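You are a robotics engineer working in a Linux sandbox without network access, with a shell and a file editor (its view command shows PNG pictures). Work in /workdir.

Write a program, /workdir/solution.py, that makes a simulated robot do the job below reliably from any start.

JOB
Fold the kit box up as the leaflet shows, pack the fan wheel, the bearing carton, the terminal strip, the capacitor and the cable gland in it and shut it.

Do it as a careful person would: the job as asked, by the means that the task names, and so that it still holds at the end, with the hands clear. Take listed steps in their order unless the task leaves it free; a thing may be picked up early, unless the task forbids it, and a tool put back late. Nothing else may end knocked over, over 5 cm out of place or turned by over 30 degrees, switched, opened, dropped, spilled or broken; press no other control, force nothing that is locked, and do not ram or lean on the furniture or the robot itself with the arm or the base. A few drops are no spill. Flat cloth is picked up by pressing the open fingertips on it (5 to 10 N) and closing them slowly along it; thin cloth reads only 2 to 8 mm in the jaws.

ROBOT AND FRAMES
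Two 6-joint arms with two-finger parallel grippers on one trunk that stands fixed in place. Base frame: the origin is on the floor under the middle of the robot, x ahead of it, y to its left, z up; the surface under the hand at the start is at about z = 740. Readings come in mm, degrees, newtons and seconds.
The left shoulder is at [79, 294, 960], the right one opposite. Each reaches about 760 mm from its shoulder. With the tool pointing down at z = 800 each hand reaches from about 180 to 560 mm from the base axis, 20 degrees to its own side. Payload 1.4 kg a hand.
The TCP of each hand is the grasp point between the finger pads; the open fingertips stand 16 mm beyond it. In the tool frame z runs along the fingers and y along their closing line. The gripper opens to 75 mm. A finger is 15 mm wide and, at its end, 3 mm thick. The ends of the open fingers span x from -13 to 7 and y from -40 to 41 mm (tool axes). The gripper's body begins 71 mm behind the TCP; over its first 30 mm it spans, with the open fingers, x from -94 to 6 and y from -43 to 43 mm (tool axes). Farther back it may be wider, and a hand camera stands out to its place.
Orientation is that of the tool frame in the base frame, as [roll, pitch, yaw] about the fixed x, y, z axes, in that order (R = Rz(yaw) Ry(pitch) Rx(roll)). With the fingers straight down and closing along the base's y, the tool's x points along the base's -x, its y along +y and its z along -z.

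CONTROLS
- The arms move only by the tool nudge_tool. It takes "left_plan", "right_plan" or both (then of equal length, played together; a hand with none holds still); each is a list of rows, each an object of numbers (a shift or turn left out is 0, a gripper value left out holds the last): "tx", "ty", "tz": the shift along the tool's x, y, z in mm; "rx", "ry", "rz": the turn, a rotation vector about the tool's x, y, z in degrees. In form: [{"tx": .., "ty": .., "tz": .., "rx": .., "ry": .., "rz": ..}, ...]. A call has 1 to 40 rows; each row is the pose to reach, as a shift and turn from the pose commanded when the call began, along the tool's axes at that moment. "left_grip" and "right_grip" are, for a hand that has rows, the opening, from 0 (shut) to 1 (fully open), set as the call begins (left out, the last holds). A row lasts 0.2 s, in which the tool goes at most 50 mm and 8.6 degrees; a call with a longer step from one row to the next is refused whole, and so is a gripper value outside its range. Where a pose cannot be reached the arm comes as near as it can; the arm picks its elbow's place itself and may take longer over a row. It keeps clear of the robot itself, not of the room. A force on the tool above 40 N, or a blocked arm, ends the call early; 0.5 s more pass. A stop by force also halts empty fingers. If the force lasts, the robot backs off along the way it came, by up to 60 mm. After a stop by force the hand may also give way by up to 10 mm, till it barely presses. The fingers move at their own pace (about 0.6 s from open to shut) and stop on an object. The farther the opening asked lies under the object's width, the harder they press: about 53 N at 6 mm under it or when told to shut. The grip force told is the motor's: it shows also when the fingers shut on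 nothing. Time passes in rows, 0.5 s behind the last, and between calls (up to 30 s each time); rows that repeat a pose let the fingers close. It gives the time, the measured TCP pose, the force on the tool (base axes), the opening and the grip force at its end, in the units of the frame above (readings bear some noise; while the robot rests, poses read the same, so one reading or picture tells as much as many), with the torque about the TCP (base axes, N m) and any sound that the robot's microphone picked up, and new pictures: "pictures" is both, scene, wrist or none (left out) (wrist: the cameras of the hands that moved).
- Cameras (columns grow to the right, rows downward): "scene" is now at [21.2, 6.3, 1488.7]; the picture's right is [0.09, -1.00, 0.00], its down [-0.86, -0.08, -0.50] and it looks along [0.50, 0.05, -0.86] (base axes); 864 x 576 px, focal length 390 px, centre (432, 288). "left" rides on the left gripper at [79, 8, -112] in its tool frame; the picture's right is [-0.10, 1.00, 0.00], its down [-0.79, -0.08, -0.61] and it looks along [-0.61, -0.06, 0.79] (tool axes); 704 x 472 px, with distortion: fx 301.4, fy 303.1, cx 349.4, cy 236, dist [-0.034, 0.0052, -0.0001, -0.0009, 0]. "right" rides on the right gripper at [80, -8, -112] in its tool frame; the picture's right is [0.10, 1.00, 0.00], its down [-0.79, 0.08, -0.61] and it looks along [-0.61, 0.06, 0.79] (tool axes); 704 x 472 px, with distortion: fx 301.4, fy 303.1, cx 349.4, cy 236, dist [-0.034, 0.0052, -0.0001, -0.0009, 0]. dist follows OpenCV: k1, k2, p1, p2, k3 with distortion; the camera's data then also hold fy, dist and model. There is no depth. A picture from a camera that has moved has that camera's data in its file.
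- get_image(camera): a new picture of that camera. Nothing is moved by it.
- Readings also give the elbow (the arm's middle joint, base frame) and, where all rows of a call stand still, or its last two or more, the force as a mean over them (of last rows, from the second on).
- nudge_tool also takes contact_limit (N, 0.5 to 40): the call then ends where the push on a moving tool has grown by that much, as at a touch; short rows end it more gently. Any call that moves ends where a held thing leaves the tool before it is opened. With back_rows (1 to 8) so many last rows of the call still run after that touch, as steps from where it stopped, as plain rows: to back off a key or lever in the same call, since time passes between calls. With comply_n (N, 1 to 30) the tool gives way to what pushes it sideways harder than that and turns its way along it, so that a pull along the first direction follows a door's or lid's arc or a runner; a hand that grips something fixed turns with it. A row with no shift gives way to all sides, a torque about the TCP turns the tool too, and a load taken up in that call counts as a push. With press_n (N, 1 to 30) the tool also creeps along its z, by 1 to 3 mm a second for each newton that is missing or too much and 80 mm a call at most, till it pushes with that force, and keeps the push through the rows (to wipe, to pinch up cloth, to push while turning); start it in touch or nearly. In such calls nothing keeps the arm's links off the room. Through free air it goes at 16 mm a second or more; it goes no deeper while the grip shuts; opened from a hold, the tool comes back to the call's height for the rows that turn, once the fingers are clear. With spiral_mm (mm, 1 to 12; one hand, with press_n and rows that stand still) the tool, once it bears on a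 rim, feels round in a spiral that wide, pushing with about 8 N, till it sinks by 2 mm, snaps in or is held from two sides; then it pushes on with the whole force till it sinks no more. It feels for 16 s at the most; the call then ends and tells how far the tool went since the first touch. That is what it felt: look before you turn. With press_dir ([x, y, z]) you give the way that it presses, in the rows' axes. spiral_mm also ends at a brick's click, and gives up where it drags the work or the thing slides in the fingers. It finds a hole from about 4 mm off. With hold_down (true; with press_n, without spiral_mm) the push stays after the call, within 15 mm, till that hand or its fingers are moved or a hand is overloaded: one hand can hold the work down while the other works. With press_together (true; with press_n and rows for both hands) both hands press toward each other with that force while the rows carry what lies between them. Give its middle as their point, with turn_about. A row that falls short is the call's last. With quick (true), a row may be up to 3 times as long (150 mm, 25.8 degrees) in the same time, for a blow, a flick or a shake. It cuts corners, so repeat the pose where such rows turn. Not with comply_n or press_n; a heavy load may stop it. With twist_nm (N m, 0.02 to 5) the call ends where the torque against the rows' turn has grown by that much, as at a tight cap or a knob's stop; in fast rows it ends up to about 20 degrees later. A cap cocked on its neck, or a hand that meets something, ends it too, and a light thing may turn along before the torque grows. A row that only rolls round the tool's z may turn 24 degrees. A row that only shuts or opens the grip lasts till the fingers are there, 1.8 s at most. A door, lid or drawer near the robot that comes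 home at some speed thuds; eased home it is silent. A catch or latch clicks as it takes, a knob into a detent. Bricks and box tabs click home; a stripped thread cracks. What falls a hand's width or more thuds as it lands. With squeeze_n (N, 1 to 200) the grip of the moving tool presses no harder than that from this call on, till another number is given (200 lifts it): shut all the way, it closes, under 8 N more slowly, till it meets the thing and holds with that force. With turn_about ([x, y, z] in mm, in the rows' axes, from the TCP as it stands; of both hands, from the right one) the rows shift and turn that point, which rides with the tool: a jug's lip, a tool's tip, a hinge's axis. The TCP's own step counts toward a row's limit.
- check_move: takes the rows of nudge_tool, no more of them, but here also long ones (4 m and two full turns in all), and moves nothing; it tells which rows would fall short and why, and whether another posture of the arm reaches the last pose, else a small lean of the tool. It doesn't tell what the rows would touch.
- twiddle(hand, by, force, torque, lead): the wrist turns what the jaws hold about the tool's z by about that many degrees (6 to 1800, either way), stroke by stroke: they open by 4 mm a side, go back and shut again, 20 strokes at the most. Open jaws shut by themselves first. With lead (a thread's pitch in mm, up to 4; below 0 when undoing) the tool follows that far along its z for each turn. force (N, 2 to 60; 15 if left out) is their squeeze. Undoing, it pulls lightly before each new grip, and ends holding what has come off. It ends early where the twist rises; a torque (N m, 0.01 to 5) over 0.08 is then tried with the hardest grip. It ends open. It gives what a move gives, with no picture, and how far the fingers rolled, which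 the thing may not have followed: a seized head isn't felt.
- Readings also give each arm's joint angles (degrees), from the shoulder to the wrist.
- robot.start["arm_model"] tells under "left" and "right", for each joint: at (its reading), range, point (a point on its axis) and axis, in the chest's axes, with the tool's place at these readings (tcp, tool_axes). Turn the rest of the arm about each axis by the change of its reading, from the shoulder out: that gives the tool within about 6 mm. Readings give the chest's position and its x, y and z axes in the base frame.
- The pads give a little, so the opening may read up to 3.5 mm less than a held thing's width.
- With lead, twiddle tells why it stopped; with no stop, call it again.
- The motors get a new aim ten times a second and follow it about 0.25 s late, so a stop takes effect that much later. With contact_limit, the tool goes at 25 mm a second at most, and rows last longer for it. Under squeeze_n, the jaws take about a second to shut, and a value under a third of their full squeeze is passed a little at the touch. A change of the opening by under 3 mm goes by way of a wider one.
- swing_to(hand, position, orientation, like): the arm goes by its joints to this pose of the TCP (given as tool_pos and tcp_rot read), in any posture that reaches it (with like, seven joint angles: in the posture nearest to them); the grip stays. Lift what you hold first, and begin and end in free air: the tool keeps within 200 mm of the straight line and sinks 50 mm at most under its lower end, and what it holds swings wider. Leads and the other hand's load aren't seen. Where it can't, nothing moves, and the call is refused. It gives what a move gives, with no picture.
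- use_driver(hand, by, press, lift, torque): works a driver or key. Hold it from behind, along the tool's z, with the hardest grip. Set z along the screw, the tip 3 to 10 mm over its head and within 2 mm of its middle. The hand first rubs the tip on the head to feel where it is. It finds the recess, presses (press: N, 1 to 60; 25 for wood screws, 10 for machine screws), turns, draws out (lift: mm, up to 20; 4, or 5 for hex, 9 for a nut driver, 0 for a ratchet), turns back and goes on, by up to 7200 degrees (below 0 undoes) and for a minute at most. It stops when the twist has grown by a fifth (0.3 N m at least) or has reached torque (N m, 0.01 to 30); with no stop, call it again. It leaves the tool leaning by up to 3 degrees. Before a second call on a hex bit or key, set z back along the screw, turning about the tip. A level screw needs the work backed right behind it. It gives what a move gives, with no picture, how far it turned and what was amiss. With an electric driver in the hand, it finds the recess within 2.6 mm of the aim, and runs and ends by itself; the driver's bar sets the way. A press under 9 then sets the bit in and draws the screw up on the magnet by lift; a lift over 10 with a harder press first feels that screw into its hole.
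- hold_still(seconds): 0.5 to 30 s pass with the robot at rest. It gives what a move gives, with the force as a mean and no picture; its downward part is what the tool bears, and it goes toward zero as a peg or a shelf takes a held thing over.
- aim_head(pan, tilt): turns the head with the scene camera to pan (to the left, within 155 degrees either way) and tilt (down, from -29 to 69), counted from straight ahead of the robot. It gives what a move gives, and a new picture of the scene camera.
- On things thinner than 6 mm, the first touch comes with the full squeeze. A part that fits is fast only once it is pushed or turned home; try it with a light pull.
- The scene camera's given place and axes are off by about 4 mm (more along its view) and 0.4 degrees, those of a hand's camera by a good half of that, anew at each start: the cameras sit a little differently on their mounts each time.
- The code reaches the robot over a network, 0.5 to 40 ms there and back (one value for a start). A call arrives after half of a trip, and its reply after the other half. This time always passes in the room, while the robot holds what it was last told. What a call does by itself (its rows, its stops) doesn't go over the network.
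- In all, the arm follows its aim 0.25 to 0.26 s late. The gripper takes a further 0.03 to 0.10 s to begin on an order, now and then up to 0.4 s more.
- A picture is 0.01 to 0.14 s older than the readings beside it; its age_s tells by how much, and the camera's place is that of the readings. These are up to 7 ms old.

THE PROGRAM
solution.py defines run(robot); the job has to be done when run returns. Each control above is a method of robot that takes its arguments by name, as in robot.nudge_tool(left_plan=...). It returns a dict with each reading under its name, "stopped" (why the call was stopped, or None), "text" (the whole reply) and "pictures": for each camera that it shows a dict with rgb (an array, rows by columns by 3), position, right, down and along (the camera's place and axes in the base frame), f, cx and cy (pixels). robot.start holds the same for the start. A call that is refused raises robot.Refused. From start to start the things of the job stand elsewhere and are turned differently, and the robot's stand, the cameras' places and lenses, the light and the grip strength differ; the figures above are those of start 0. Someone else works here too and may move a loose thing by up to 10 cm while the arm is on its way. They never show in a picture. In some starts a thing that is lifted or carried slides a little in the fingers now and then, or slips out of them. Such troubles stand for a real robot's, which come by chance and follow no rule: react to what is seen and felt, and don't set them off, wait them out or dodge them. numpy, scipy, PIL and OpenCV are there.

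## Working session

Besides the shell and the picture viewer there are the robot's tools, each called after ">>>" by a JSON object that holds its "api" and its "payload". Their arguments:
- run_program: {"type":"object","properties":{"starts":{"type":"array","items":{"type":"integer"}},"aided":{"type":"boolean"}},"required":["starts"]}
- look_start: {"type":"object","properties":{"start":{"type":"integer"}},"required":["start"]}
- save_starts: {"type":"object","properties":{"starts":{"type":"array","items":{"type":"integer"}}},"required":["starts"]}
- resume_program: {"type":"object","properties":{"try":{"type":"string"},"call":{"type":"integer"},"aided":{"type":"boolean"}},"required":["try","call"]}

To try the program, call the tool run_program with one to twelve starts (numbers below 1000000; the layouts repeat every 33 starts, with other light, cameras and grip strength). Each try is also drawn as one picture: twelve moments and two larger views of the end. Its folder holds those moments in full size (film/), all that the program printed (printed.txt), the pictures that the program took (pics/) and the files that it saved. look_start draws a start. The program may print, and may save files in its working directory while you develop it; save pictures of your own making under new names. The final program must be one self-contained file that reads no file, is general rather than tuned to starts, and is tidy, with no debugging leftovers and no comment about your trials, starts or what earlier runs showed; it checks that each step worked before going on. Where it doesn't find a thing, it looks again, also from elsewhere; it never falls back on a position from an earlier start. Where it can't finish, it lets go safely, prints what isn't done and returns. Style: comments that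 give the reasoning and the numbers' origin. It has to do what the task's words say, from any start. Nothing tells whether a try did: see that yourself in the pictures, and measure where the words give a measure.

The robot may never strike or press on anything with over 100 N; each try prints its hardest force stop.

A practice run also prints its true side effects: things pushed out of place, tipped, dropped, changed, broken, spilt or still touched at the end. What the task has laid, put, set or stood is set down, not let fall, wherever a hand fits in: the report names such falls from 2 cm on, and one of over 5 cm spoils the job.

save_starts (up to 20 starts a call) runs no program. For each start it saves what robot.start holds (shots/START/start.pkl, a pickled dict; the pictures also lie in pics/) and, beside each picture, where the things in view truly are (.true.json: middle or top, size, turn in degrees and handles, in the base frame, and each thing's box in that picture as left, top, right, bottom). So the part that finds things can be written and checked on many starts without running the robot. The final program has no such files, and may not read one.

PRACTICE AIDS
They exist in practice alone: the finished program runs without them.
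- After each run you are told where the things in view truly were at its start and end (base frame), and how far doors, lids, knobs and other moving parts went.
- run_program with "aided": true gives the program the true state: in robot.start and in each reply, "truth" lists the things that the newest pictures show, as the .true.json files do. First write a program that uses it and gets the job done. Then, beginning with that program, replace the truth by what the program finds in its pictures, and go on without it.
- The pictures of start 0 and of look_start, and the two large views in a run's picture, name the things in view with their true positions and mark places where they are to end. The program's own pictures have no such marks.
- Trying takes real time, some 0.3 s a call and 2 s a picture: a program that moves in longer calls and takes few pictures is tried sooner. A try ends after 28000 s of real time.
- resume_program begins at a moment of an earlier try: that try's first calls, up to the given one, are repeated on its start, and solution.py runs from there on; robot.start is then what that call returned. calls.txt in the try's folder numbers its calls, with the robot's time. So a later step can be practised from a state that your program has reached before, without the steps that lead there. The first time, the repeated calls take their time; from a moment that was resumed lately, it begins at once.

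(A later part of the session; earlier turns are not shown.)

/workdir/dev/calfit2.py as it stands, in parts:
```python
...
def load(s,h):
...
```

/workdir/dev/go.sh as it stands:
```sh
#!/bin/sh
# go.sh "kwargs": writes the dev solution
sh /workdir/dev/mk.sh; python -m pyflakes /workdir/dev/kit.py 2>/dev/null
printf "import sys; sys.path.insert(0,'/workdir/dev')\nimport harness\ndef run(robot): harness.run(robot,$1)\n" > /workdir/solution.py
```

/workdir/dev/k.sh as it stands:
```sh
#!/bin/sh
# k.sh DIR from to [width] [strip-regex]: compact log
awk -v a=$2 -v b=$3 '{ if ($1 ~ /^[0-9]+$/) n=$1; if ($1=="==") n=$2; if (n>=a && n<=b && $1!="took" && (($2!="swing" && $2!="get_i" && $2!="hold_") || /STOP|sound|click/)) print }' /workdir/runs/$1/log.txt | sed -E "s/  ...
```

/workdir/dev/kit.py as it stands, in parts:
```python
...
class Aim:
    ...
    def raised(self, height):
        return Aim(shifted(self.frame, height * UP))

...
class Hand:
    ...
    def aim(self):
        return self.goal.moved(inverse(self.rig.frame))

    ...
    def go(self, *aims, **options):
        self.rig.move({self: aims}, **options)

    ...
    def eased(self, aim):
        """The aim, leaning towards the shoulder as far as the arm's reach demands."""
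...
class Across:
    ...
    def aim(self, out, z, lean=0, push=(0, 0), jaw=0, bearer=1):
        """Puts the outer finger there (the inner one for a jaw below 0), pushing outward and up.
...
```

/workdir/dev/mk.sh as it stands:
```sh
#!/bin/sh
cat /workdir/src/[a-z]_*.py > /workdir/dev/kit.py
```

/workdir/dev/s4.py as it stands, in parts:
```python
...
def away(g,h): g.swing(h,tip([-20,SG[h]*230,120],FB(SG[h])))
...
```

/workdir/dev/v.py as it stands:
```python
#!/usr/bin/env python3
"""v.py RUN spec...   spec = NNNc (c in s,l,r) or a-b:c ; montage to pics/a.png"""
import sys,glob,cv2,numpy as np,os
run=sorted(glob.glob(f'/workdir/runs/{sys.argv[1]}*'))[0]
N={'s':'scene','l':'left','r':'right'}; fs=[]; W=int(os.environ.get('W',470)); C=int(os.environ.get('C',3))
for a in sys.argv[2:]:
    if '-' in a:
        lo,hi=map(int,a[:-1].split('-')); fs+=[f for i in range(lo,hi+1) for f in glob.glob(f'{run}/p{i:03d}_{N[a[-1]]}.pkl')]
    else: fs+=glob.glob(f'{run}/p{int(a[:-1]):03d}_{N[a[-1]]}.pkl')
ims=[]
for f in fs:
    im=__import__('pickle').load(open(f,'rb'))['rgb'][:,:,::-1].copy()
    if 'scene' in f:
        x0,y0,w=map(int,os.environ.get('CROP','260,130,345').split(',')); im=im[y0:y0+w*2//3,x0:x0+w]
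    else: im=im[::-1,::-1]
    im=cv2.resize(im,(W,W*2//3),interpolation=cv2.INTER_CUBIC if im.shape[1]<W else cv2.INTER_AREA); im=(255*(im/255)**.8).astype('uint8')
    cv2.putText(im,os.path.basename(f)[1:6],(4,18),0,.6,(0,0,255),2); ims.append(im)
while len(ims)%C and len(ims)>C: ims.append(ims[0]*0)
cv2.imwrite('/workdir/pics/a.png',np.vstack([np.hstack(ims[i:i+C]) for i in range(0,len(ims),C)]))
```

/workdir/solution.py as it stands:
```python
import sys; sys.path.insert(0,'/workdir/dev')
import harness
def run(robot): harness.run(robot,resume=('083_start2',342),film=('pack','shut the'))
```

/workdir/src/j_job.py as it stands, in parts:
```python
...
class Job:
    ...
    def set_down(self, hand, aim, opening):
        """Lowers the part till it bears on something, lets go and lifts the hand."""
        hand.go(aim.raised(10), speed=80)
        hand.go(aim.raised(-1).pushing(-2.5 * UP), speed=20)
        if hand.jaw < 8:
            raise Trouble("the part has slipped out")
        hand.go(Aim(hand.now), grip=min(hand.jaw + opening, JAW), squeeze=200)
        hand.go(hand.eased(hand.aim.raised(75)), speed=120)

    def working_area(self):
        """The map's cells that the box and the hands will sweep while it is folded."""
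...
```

View /workdir/pics/a.png

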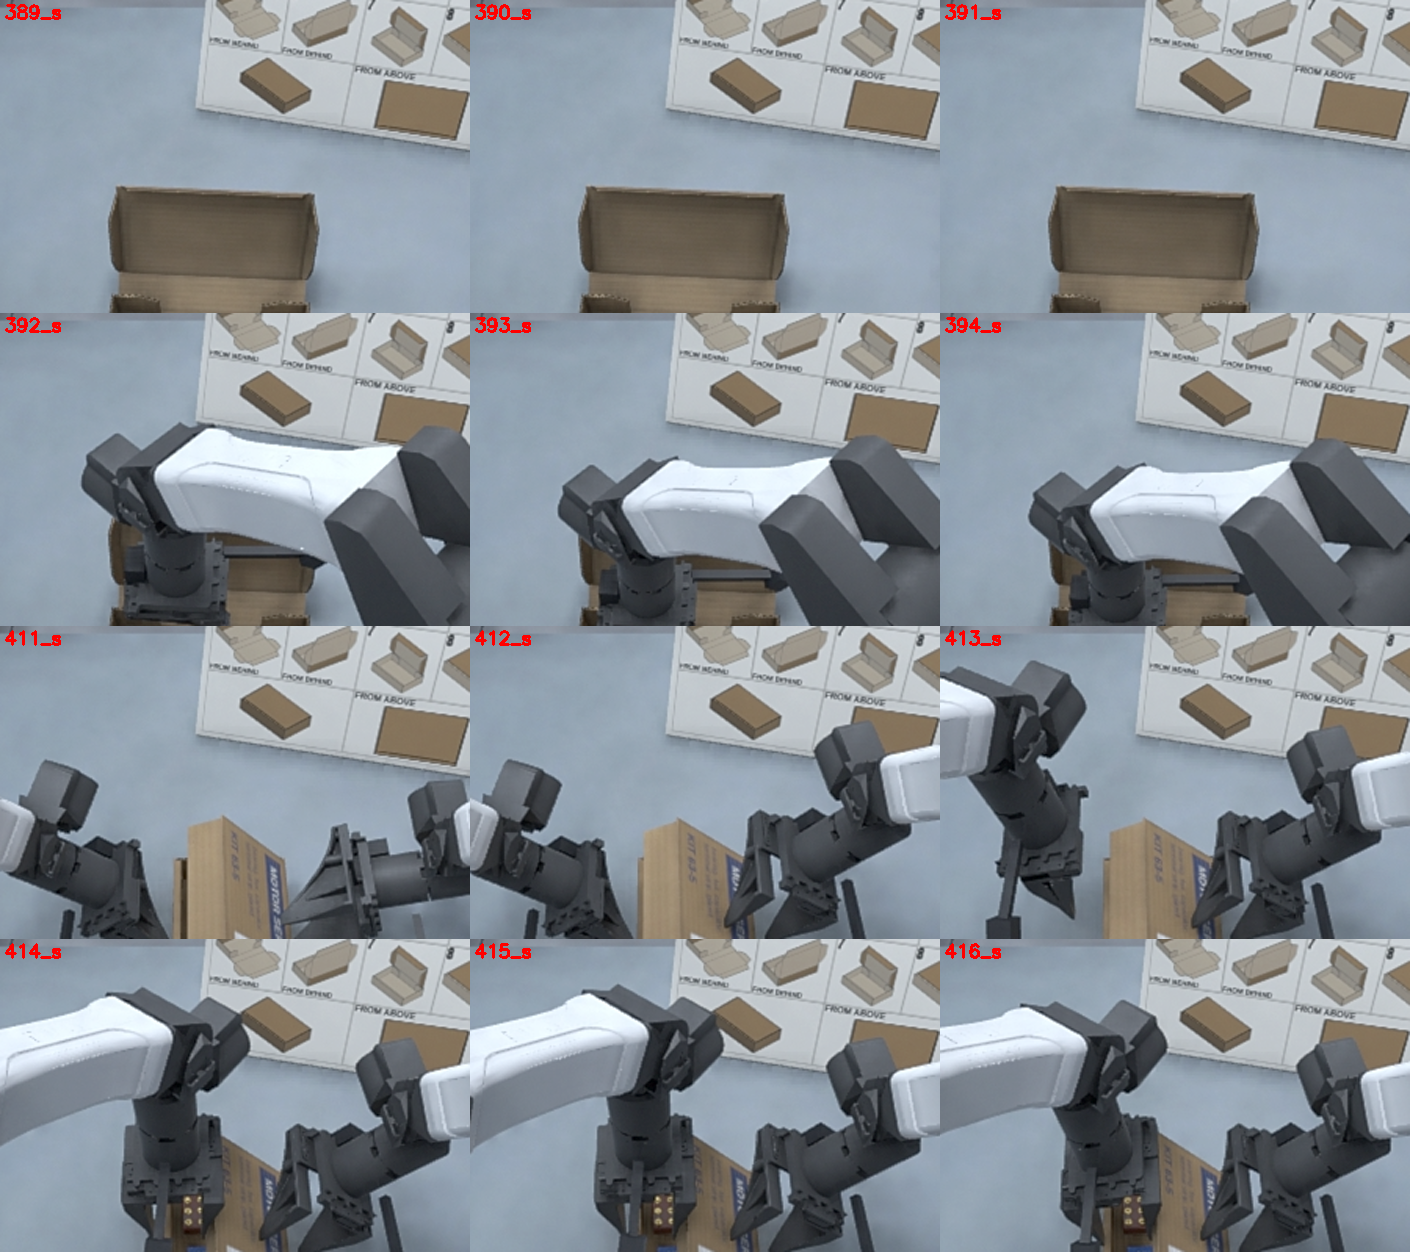

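```bash
cd /workdir; python - <<'E'
import re
p='src/j_job.py'; s=open(p).read()
s=s.replace("""        hand.go(hand.eased(hand.aim.raised(75)), speed=120)

    def working_area""","""        # So high that the hand's body clears the open lid when it swings away.
        hand.go(*(hand.eased(hand.aim.raised(z)) for z in (60, 140)), speed=150)

    def working_area""")
open(p,'w').write(s)
E
sh dev/go.sh "resume=('083_start2',342),film=('shut the',)"
```

```text
(no output)
```

>>> {"api": "resume_program", "payload": {"try": "083_start2", "call": 342, "aided": true}}

```text
start 2: the program ran to its end; ended at 782 s after 82 calls; force stops 0; side effects: none; picture: runs/085_start2/film.png
truly, at the start (base frame, mm): kit box middle [417.0, -13.0, 741.0], turned -98.0 degrees; fan wheel middle [566.0, -423.0, 749.0], turned -169.0 degrees; kit box inside top [418.0, -13.0, 743.0], turned -98.0 degrees; bearing carton middle [265.0, 294.0, 748.0], turned 178.0 degrees; terminal strip middle [558.0, 206.0, 751.0], turned -131.0 degrees; capacitor middle [339.0, 214.0, 749.0], turned 88.0 degrees; cable gland middle [454.0, -399.0, 751.0], turned 80.0 degrees; kit box right front ear middle [307.0, -133.0, 741.0], turned to -0.0 degrees (shut 90.0, open 0.0); kit box left front ear middle [344.0, 132.0, 741.0], turned to -0.0 degrees (shut 90.0, open 0.0); kit box right side middle [398.0, -146.0, 741.0], turned to 0.0 degrees (shut 90.0, open 0.0); kit box front wall middle [328.0, -1.0, 741.0], turned to -0.0 degrees (shut 90.0, open 0.0); kit box wall top middle [303.0, 3.0, 741.0], turned to -0.0 degrees (shut 90.0, open 0.0); kit box inner wall middle [277.0, 6.0, 741.0], turned to -0.0 degrees (shut 90.0, open 0.0); kit box left side middle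 [435.0, 120.0, 741.0], turned to 0.0 degrees (shut 90.0, open 0.0); kit box right back ear middle [486.0, -158.0, 741.0], turned to 0.0 degrees (shut 90.0, open 0.0); kit box left back ear middle [523.0, 108.0, 741.0], turned to 0.0 degrees (shut 90.0, open 0.0)
truly, at the end (base frame, mm): kit box middle [370.0, -36.0, 741.0], turned 179.0 degrees; kit box inside top [370.0, -37.0, 743.0], turned 179.0 degrees; bearing carton middle [367.0, -21.0, 751.0], turned -89.0 degrees; terminal strip middle [436.0, -14.0, 754.0], turned -1.0 degrees; capacitor middle [427.0, -61.0, 752.0], turned 0.0 degrees; kit box right back ear middle [284.0, -98.0, 764.0], turned to 89.7 degrees (shut 90.0, open 0.0); kit box back wall middle [370.0, -103.0, 764.0], turned to 87.6 degrees (shut 90.0, open 0.0)
truly, parts that move: kit box right front ear turns from 90 (shut) to 0 (open) degrees: -0 at the start, -0 to 90.5 on the way, 89.6 at the end; kit box left front ear turns from 90 (shut) to 0 (open) degrees: -0 at the start, -0 to 90.6 on the way, 89.6 at the end; kit box right side turns from 90 (shut) to 0 (open) degrees: 0 at the start, 0 to 89.8 on the way, 89.8 at the end; kit box front wall turns from 90 (shut) to 0 (open) degrees: -0 at the start, -0 to 90.6 on the way, 89.5 at the end; kit box wall top turns from 90 (shut) to 0 (open) degrees: -0 at the start, -0 to 79.9 on the way, 79.1 at the end; kit box inner wall turns from 90 (shut) to 0 (open) degrees: -0 at the start, -0 to 100.7 on the way, 99.9 at the end; kit box left side turns from 90 (shut) to 0 (open) degrees: 0 at the start, 0 to 88.7 on the way, 88.7 at the end; kit box right back ear turns from 90 (shut) to 0 (open) degrees: 0 at the start, 0 to 90.8 on the way, 89.7 at the end
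end (372,-25,-90) fw=90 wt=80 iw=99 bw=85 l=102 f=90 ls=89 lfe=90 lbe=79 lw=90 rs=89 rfe=90 rbe=79 rw=91
```

```bash
cd /workdir; grep -E "^==|OBS|STOP" runs/085_start2/log.txt | cut -c1-200; sh dev/k.sh 085_start2 405 430 250; CROP=290,200,300 W=470 C=3 python dev/v.py 085_start2 411-424s
```

```text
== 343 pack the fan wheel
  OBS (336,8,-1) fw=90 wt=80 iw=99 bw=26 l=40 f=63 ls=89 lfe=90 lbe=93 lw=86 rs=89 rfe=90 rbe=89 rw=86 ag0.87  ERR x+3 y+10 h+1
== 354 pack the bearing carton
  OBS (336,8,-1) fw=90 wt=80 iw=99 bw=26 l=40 f=63 ls=89 lfe=90 lbe=92 lw=86 rs=89 rfe=90 rbe=89 rw=86 ag0.86  ERR x+3 y+10 h+1
== 365 pack the terminal strip
  OBS (331,-1,-3) fw=90 wt=80 iw=99 bw=27 l=45 f=60 ls=89 lfe=90 lbe=89 lw=86 rs=89 rfe=90 rbe=88 rw=85 ag0.88  ERR x+3 y+11 h+0
== 376 pack the capacitor
  OBS (331,-1,-3) fw=90 wt=80 iw=99 bw=26 l=46 f=60 ls=89 lfe=90 lbe=89 lw=86 rs=89 rfe=90 rbe=89 rw=85 ag0.88  ERR x+3 y+11 h+0
== 387 pack the cable gland
  OBS (331,-2,-3) fw=90 wt=80 iw=99 bw=26 l=44 f=59 ls=89 lfe=90 lbe=89 lw=86 rs=89 rfe=90 rbe=89 rw=85 ag0.87  ERR x+3 y+10 h+0
== 398 turn the lid to the right hand
  OBS (373,-27,-89) fw=90 wt=80 iw=99 bw=35 l=27 f=74 ls=89 lfe=90 lbe=88 lw=90 rs=89 rfe=90 rbe=91 rw=81 ag0.85  ERR x+3 y+11 h-0 f+24 lw+6
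== 406 shut the lid
  OBS (372,-25,-90) fw=90 wt=80 iw=99 bw=85 l=102 f=90 ls=89 lfe=90 lbe=79 lw=90 rs=89 rfe=90 rbe=79 rw=91 ag0.84  ERR x+2 y+11 h+1 rbe-10
  OBS (373,-27,-89) fw=90 wt=80 iw=99 bw=35 l=27 f=74 lw=90 rw=81 ag0.85  ERR x+3 y+11 h-0 f+24 lw+6
== 406 shut the lid
408 lower_lid:1421 |l aim[-69 0 28] got[-68.8 -1.6 29.4] F[1 1 0] jaw0.0 x=370 y=-38 h=-89 wt=79 fw=90 iw=100 bw=34
410 lower_lid:1423 |r aim[169 0 64] got[170.3 -0.2 65 ] F[-1 0 0] jaw60.0 x=370 y=-38 h=-89 wt=79 fw=90 iw=100 l=29 f=50 bw=34 rw=84
411 lower_lid:1424 |l aim[-69 0 28] got[-64.3 0.2 31.4] F[7 1 0] jaw0.0 |r aim[59 0 64] got[58.6 0.1 68.5] F[-9 -1 1] jaw60.1 x=370 y=-39 h=270 wt=79 fw=91 iw=100 bw=91 l=39
412 lower_lid:1427 |l aim[-69 0 28] got[-66.7 0.4 31 ] F[3 -1 -1] jaw0.0 |r aim[44 0 53] got[43.1 0.6 51.5] F[-2 0 -2] jaw59.9 x=370 y=-38 h=270 wt=79 fw=90 iw=100 bw=91 l=64 f=50
413 both:1451 |l aim[-103 0 120] got[-105.4 -0 117.7] F[0 1 0] jaw0.0 |r aim[45 0 54] got[46.8 1.2 51.2] F[1 0 -2] jaw59.7 x=370 y=-38 h=270 bw=90 l=64 f=50 wt=79 fw=90 iw=100 rw=87
414 both:1451 |l aim[-41 0 80] got[-39.3 -0 75.9] F[-1 0 -1] jaw50.0 |r aim[45 0 54] got[44.4 -0.5 53.1] F[-2 0 0] jaw59.6 x=370 y=-38 h=270 f=62 bw=91 l=71 wt=79 fw=90
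415 both:1451 |l aim[-28 0 74] got[-20.2 0.5 77.6] rot[0 -2 0] F[7 2 -2] jaw50.7 |r aim[45 0 54] got[43.4 -1.1 53.9] F[-6 0 2] jaw60.2 x=371 y=-37 h=270 f=107 bw=88 l=70 wt=79 iw=100 fw=90
416 both:1451 |l aim[-31 0 57] got[-23.8 0.9 54.9] F[5 -1 -1] jaw50.7 |r aim[45 0 54] got[43.5 -1 53.8] F[-6 2 0] jaw60.1 x=371 y=-37 h=270 f=108 wt=79 l=82 bw=88 iw=100 fw=90
417 both:1451 |l aim[-32 0 53] got[-25.3 0.3 54.6] rot[-1 -3 0] F[8 2 -11] jaw51.8 |r aim[45 0 54] got[43.7 -0.8 54 ] F[-8 1 0] jaw60.2 x=371 y=-37 h=270 f=100 l=84 wt=79 bw=87 iw=100 fw=90
418 both:1451 |l aim[-73 0 63] got[-74.5 -1.1 63.9] F[0 0 -1] jaw50.5 |r aim[45 0 54] got[45.4 -0.6 52.8] F[-1 0 0] jaw59.4 x=370 y=-36 h=269 wt=79 f=92 bw=86 l=84 fw=89 iw=100
419 both:1451 |l aim[-72 0 43] got[-75 -2.7 35.3] F[4 1 -8] jaw49.9 |r aim[45 0 54] got[42.6 -0.7 54.1] F[-6 0 0] jaw59.9 x=370 y=-36 h=269 wt=79 fw=90 iw=100 f=84 bw=88 l=95
421 both:1451 |l aim[-73 0 109] got[-74.7 -2 105.3] F[1 0 1] jaw50.1 |r aim[70 0 79] got[71 -1.4 75 ] F[0 1 1] jaw59.9 x=370 y=-36 h=269 bw=88 wt=79 l=96 iw=100 fw=90 f=84
  OBS (372,-25,-90) fw=90 wt=80 iw=99 bw=85 l=102 f=90 lw=90 rw=91 ag0.84  ERR x+2 y+11 h+1 rbe-10
```

View /workdir/pics/a.png

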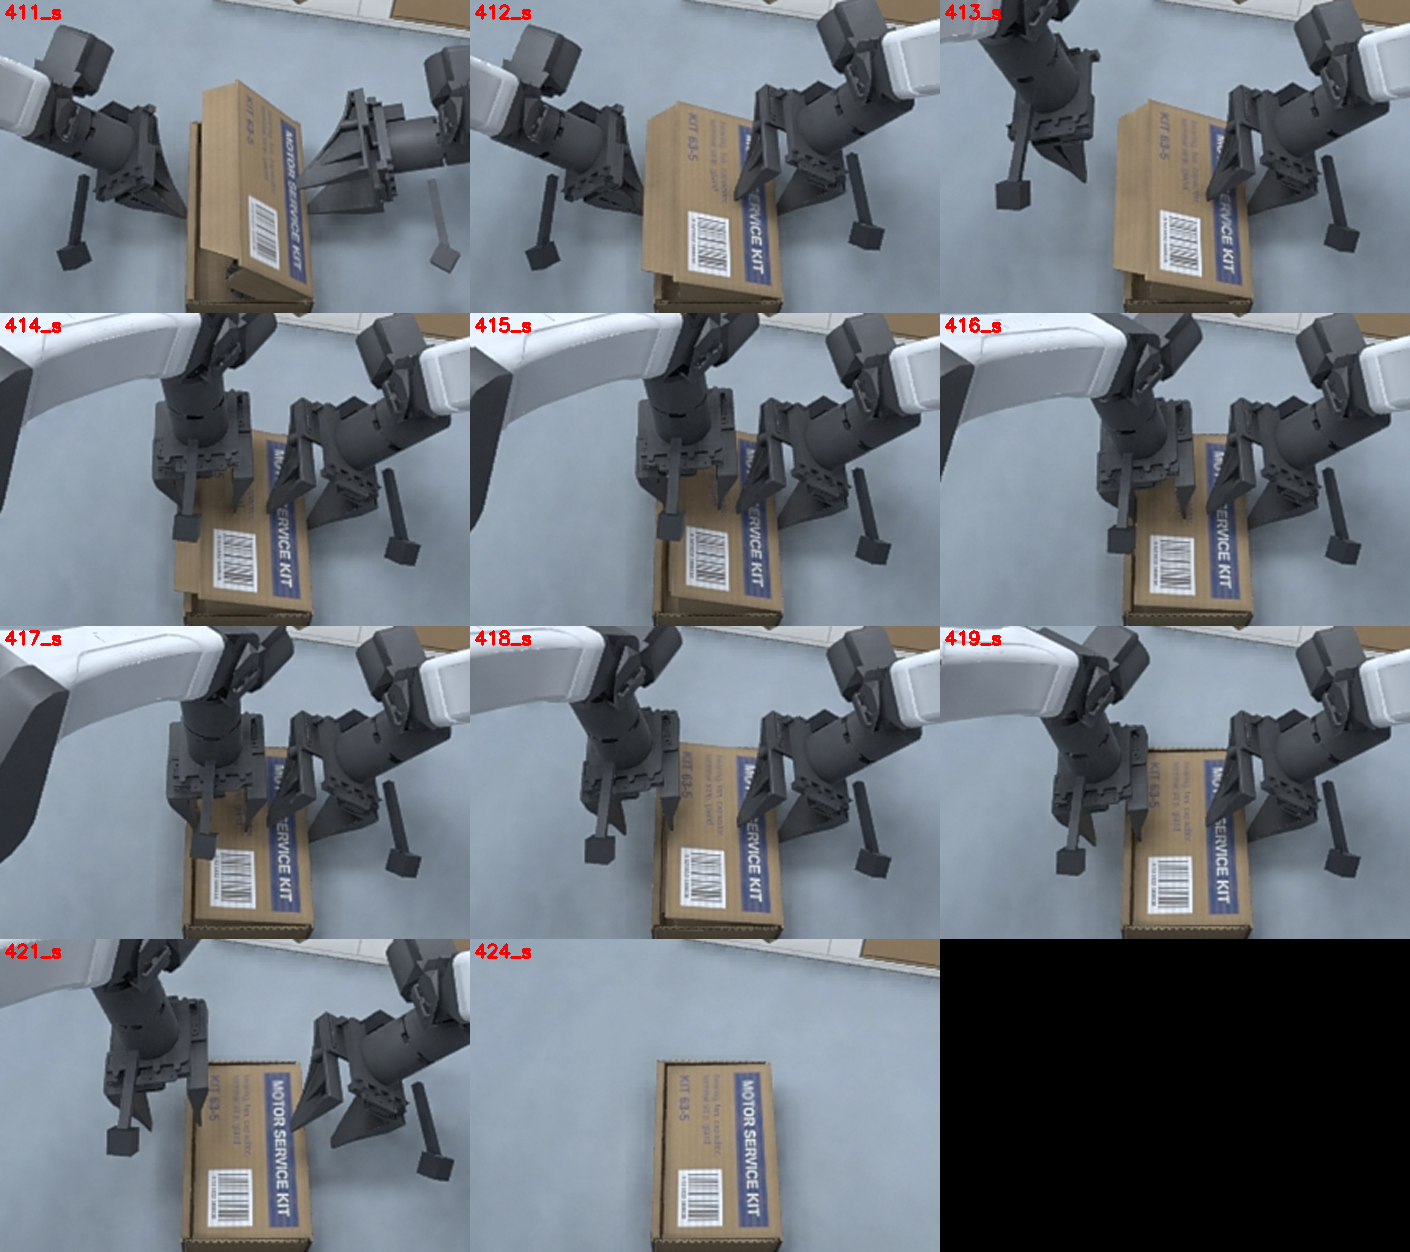

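```bash
cd /workdir; sh dev/k.sh 084_start2 343 386 140 | cut -c1-135; python - <<'E'
import pickle
p=pickle.load(open('/workdir/runs/085_start2/p424_scene.pkl','rb'))
for t in p['truth']: print(t['name'],t.get('now'),t['centre'])
E
```

```text
== 343 pack the fan wheel
345 take:1687 |r aim[570 -411 790] got[572.2 -408.6 794.7] F[-1 0 0] jaw74.7 x=333 rw=84 lw=83 l=33 f=61
346 take:1688 |r aim[570 -411 745] got[571.6 -409.6 750.7] F[-1 0 0] jaw74.7 x=333 rw=84 lw=83 l=33 bw=33 f=61
347 take:1689 |r aim[570 -411 745] got[570.7 -407.6 747.8] F[4 0 0] jaw47.7 x=333 rw=84 lw=83 l=33 bw=33 f=61
348 achieve:1567 |r aim[338 -56 805] got[337.2 -57.4 806 ] F[0 0 0] jaw47.7 x=333 wt=80 iw=99 fw=89 rw=84 bw=33 l=33
349 set_down:1695 |r aim[338 -56 758] got[336.9 -55.9 760.2] F[0 0 -1] jaw47.7 x=333 iw=99 wt=80 fw=89 bw=33 rw=84 l=33
350 set_down:1696 |r aim[338 -56 747] got[335.8 -57.8 750.8] F[1 2 -4] jaw47.7 x=333 iw=99 wt=80 fw=89 bw=33 rw=84 l=33
351 set_down:1699 |r aim[336 -58 751] got[335.8 -57.4 751.3] F[0 0 0] jaw57.3 x=333 iw=99 wt=80 fw=89 bw=33 rw=84 l=33
352 set_down:1700 |r aim[336 -58 826] got[334.4 -59.3 822.1] F[0 0 0] jaw57.3 x=333 wt=80 iw=99 fw=89 rw=84 bw=33 l=33
  OBS (336,8,-1) fw=90 wt=80 iw=99 bw=26 l=40 f=62 lw=86 rw=86 ag0.86  ERR x+3 y+10 h+1
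== 354 pack the bearing carton
356 take:1687 |l aim[269 306 790] got[268 304.9 792 ] F[0 1 0] jaw67.2 x=333 lw=83 wt=80 fw=89 iw=99 bw=33 l=33
357 take:1688 |l aim[269 306 745] got[268.1 305.2 748 ] F[0 0 -1] jaw67.2 x=333 lw=83 fw=89 iw=99 wt=80 bw=33 l=33
358 take:1689 |l aim[269 306 745] got[267 305.5 746.7] F[0 0 -3] jaw39.3 x=333 lw=83 fw=89 iw=99 wt=80 bw=33 l=33
359 achieve:1567 |l aim[321 2 805] got[323.1 3.5 804.4] F[1 -2 1] jaw39.3 x=333 wt=80 iw=99 fw=89 bw=33
360 set_down:1695 |l aim[321 2 758] got[324.1 1.7 758.8] F[1 -1 -1] jaw39.3 x=333 iw=99 wt=80 fw=89 bw=33
361 set_down:1696 |l aim[321 2 747] got[323.7 2 751.3] F[0 0 -5] jaw39.3 x=333 iw=99 fw=89 wt=80 bw=33
362 set_down:1699 |l aim[324 2 751] got[324 2.7 750.7] F[1 0 0] jaw48.3 x=333 iw=99 fw=89 wt=80 bw=33
363 set_down:1700 |l aim[324 2 826] got[324.3 4 822.8] F[0 1 0] jaw48.3 x=333 wt=80 iw=99 fw=89 bw=33
  OBS (336,8,-1) fw=90 wt=80 iw=99 bw=26 l=40 f=62 lw=86 rw=86 ag0.86  ERR x+3 y+10 h+1
== 365 pack the terminal strip
367 take:1687 |l aim[477 239 790] got[479.2 238.3 792.8] F[-2 1 0] jaw57.1 x=333 lw=83 l=33 bw=33 f=61 iw=99 wt=80
368 take:1688 |l aim[477 239 745] got[478.1 238.9 748.7] F[0 1 0] jaw57.1 x=333 lw=83 bw=33 l=33 f=61 iw=99 wt=80
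369 take:1689 |l aim[477 239 745] got[476.5 239.5 746.3] F[0 0 1] jaw29.6 x=333 lw=83 bw=33 l=33 f=61 iw=99 wt=80
370 achieve:1567 |l aim[317 60 805] got[316.9 61.1 804.6] F[0 -1 0] jaw29.6 x=328 y=-12 h=-3 wt=80 iw=99 fw=89 lw=84 bw=40 l=34
371 set_down:1695 |l aim[317 60 758] got[317 60.8 759.5] F[0 0 1] jaw29.6 x=328 y=-12 h=-3 iw=99 wt=80 fw=89 bw=40 lw=84 l=34
372 set_down:1696 |l aim[317 60 747] got[315.5 60.5 749.7] F[1 1 -4] jaw29.7 x=328 y=-12 h=-3 iw=99 fw=89 wt=80 bw=40 lw=83 l=34
373 set_down:1699 |l aim[315 60 750] got[314.5 62 748.7] F[0 0 0] jaw38.4 x=328 y=-12 h=-3 iw=99 fw=89 wt=80 bw=40 lw=83 l=34
374 set_down:1700 |l aim[315 60 825] got[313.4 62.2 822.5] F[0 0 1] jaw38.4 x=328 y=-12 h=-3 wt=80 iw=99 fw=89 lw=83 bw=40 l=34 f=61
  OBS (331,-2,-3) fw=90 wt=80 iw=99 bw=28 l=45 f=60 lw=86 rw=85 ag0.88  ERR x+3 y+10 h+0
== 376 pack the capacitor
378 take:1687 |l aim[340 242 790] got[340 241.2 793.1] F[1 1 0] jaw55.5 x=328 y=-12 h=-3 lw=83 wt=80 iw=99 fw=89 bw=40 l=34
379 take:1688 |l aim[340 242 745] got[341.2 241.8 747.1] F[0 0 0] jaw55.5 x=328 y=-12 h=-3 lw=83 iw=99 fw=89 wt=80 bw=40 l=34
380 take:1689 |l aim[340 242 745] got[340.1 243.3 745.5] F[1 0 0] jaw27.1 x=328 y=-12 h=-3 lw=83 iw=99 fw=89 wt=80 bw=40 l=34
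381 achieve:1567 |l aim[362 53 805] got[363.6 52.8 805.8] F[-1 1 1] jaw27.1 x=328 y=-12 h=-3 lw=83 bw=40 l=34 wt=80 iw=99 fw=89
382 set_down:1695 |l aim[362 53 758] got[362.7 51.2 759 ] F[0 0 0] jaw27.1 x=328 y=-12 h=-3 bw=40 iw=99 wt=80 lw=83 fw=89 l=34
383 set_down:1696 |l aim[362 53 747] got[360 53.8 749.2] F[1 -1 -4] jaw27.1 x=328 y=-12 h=-3 bw=40 iw=99 wt=80 fw=89 lw=83 l=34
384 set_down:1699 |l aim[360 54 749] got[359.8 54.4 749.5] F[-1 0 0] jaw36.1 x=328 y=-12 h=-3 bw=40 iw=99 wt=80 fw=89 lw=83 l=34
385 set_down:1700 |l aim[360 54 824] got[359.5 55.3 822.6] F[1 -1 0] jaw36.1 x=328 y=-12 h=-3 lw=83 l=34 wt=80 bw=40 iw=99 f=61
kit box None [370.0, -36.0, 741.0]
fan wheel None [300.0, -35.0, 752.0]Traceback (most recent call last):
  File "<stdin>", line 3, in <module>
KeyError: 'centre'
```

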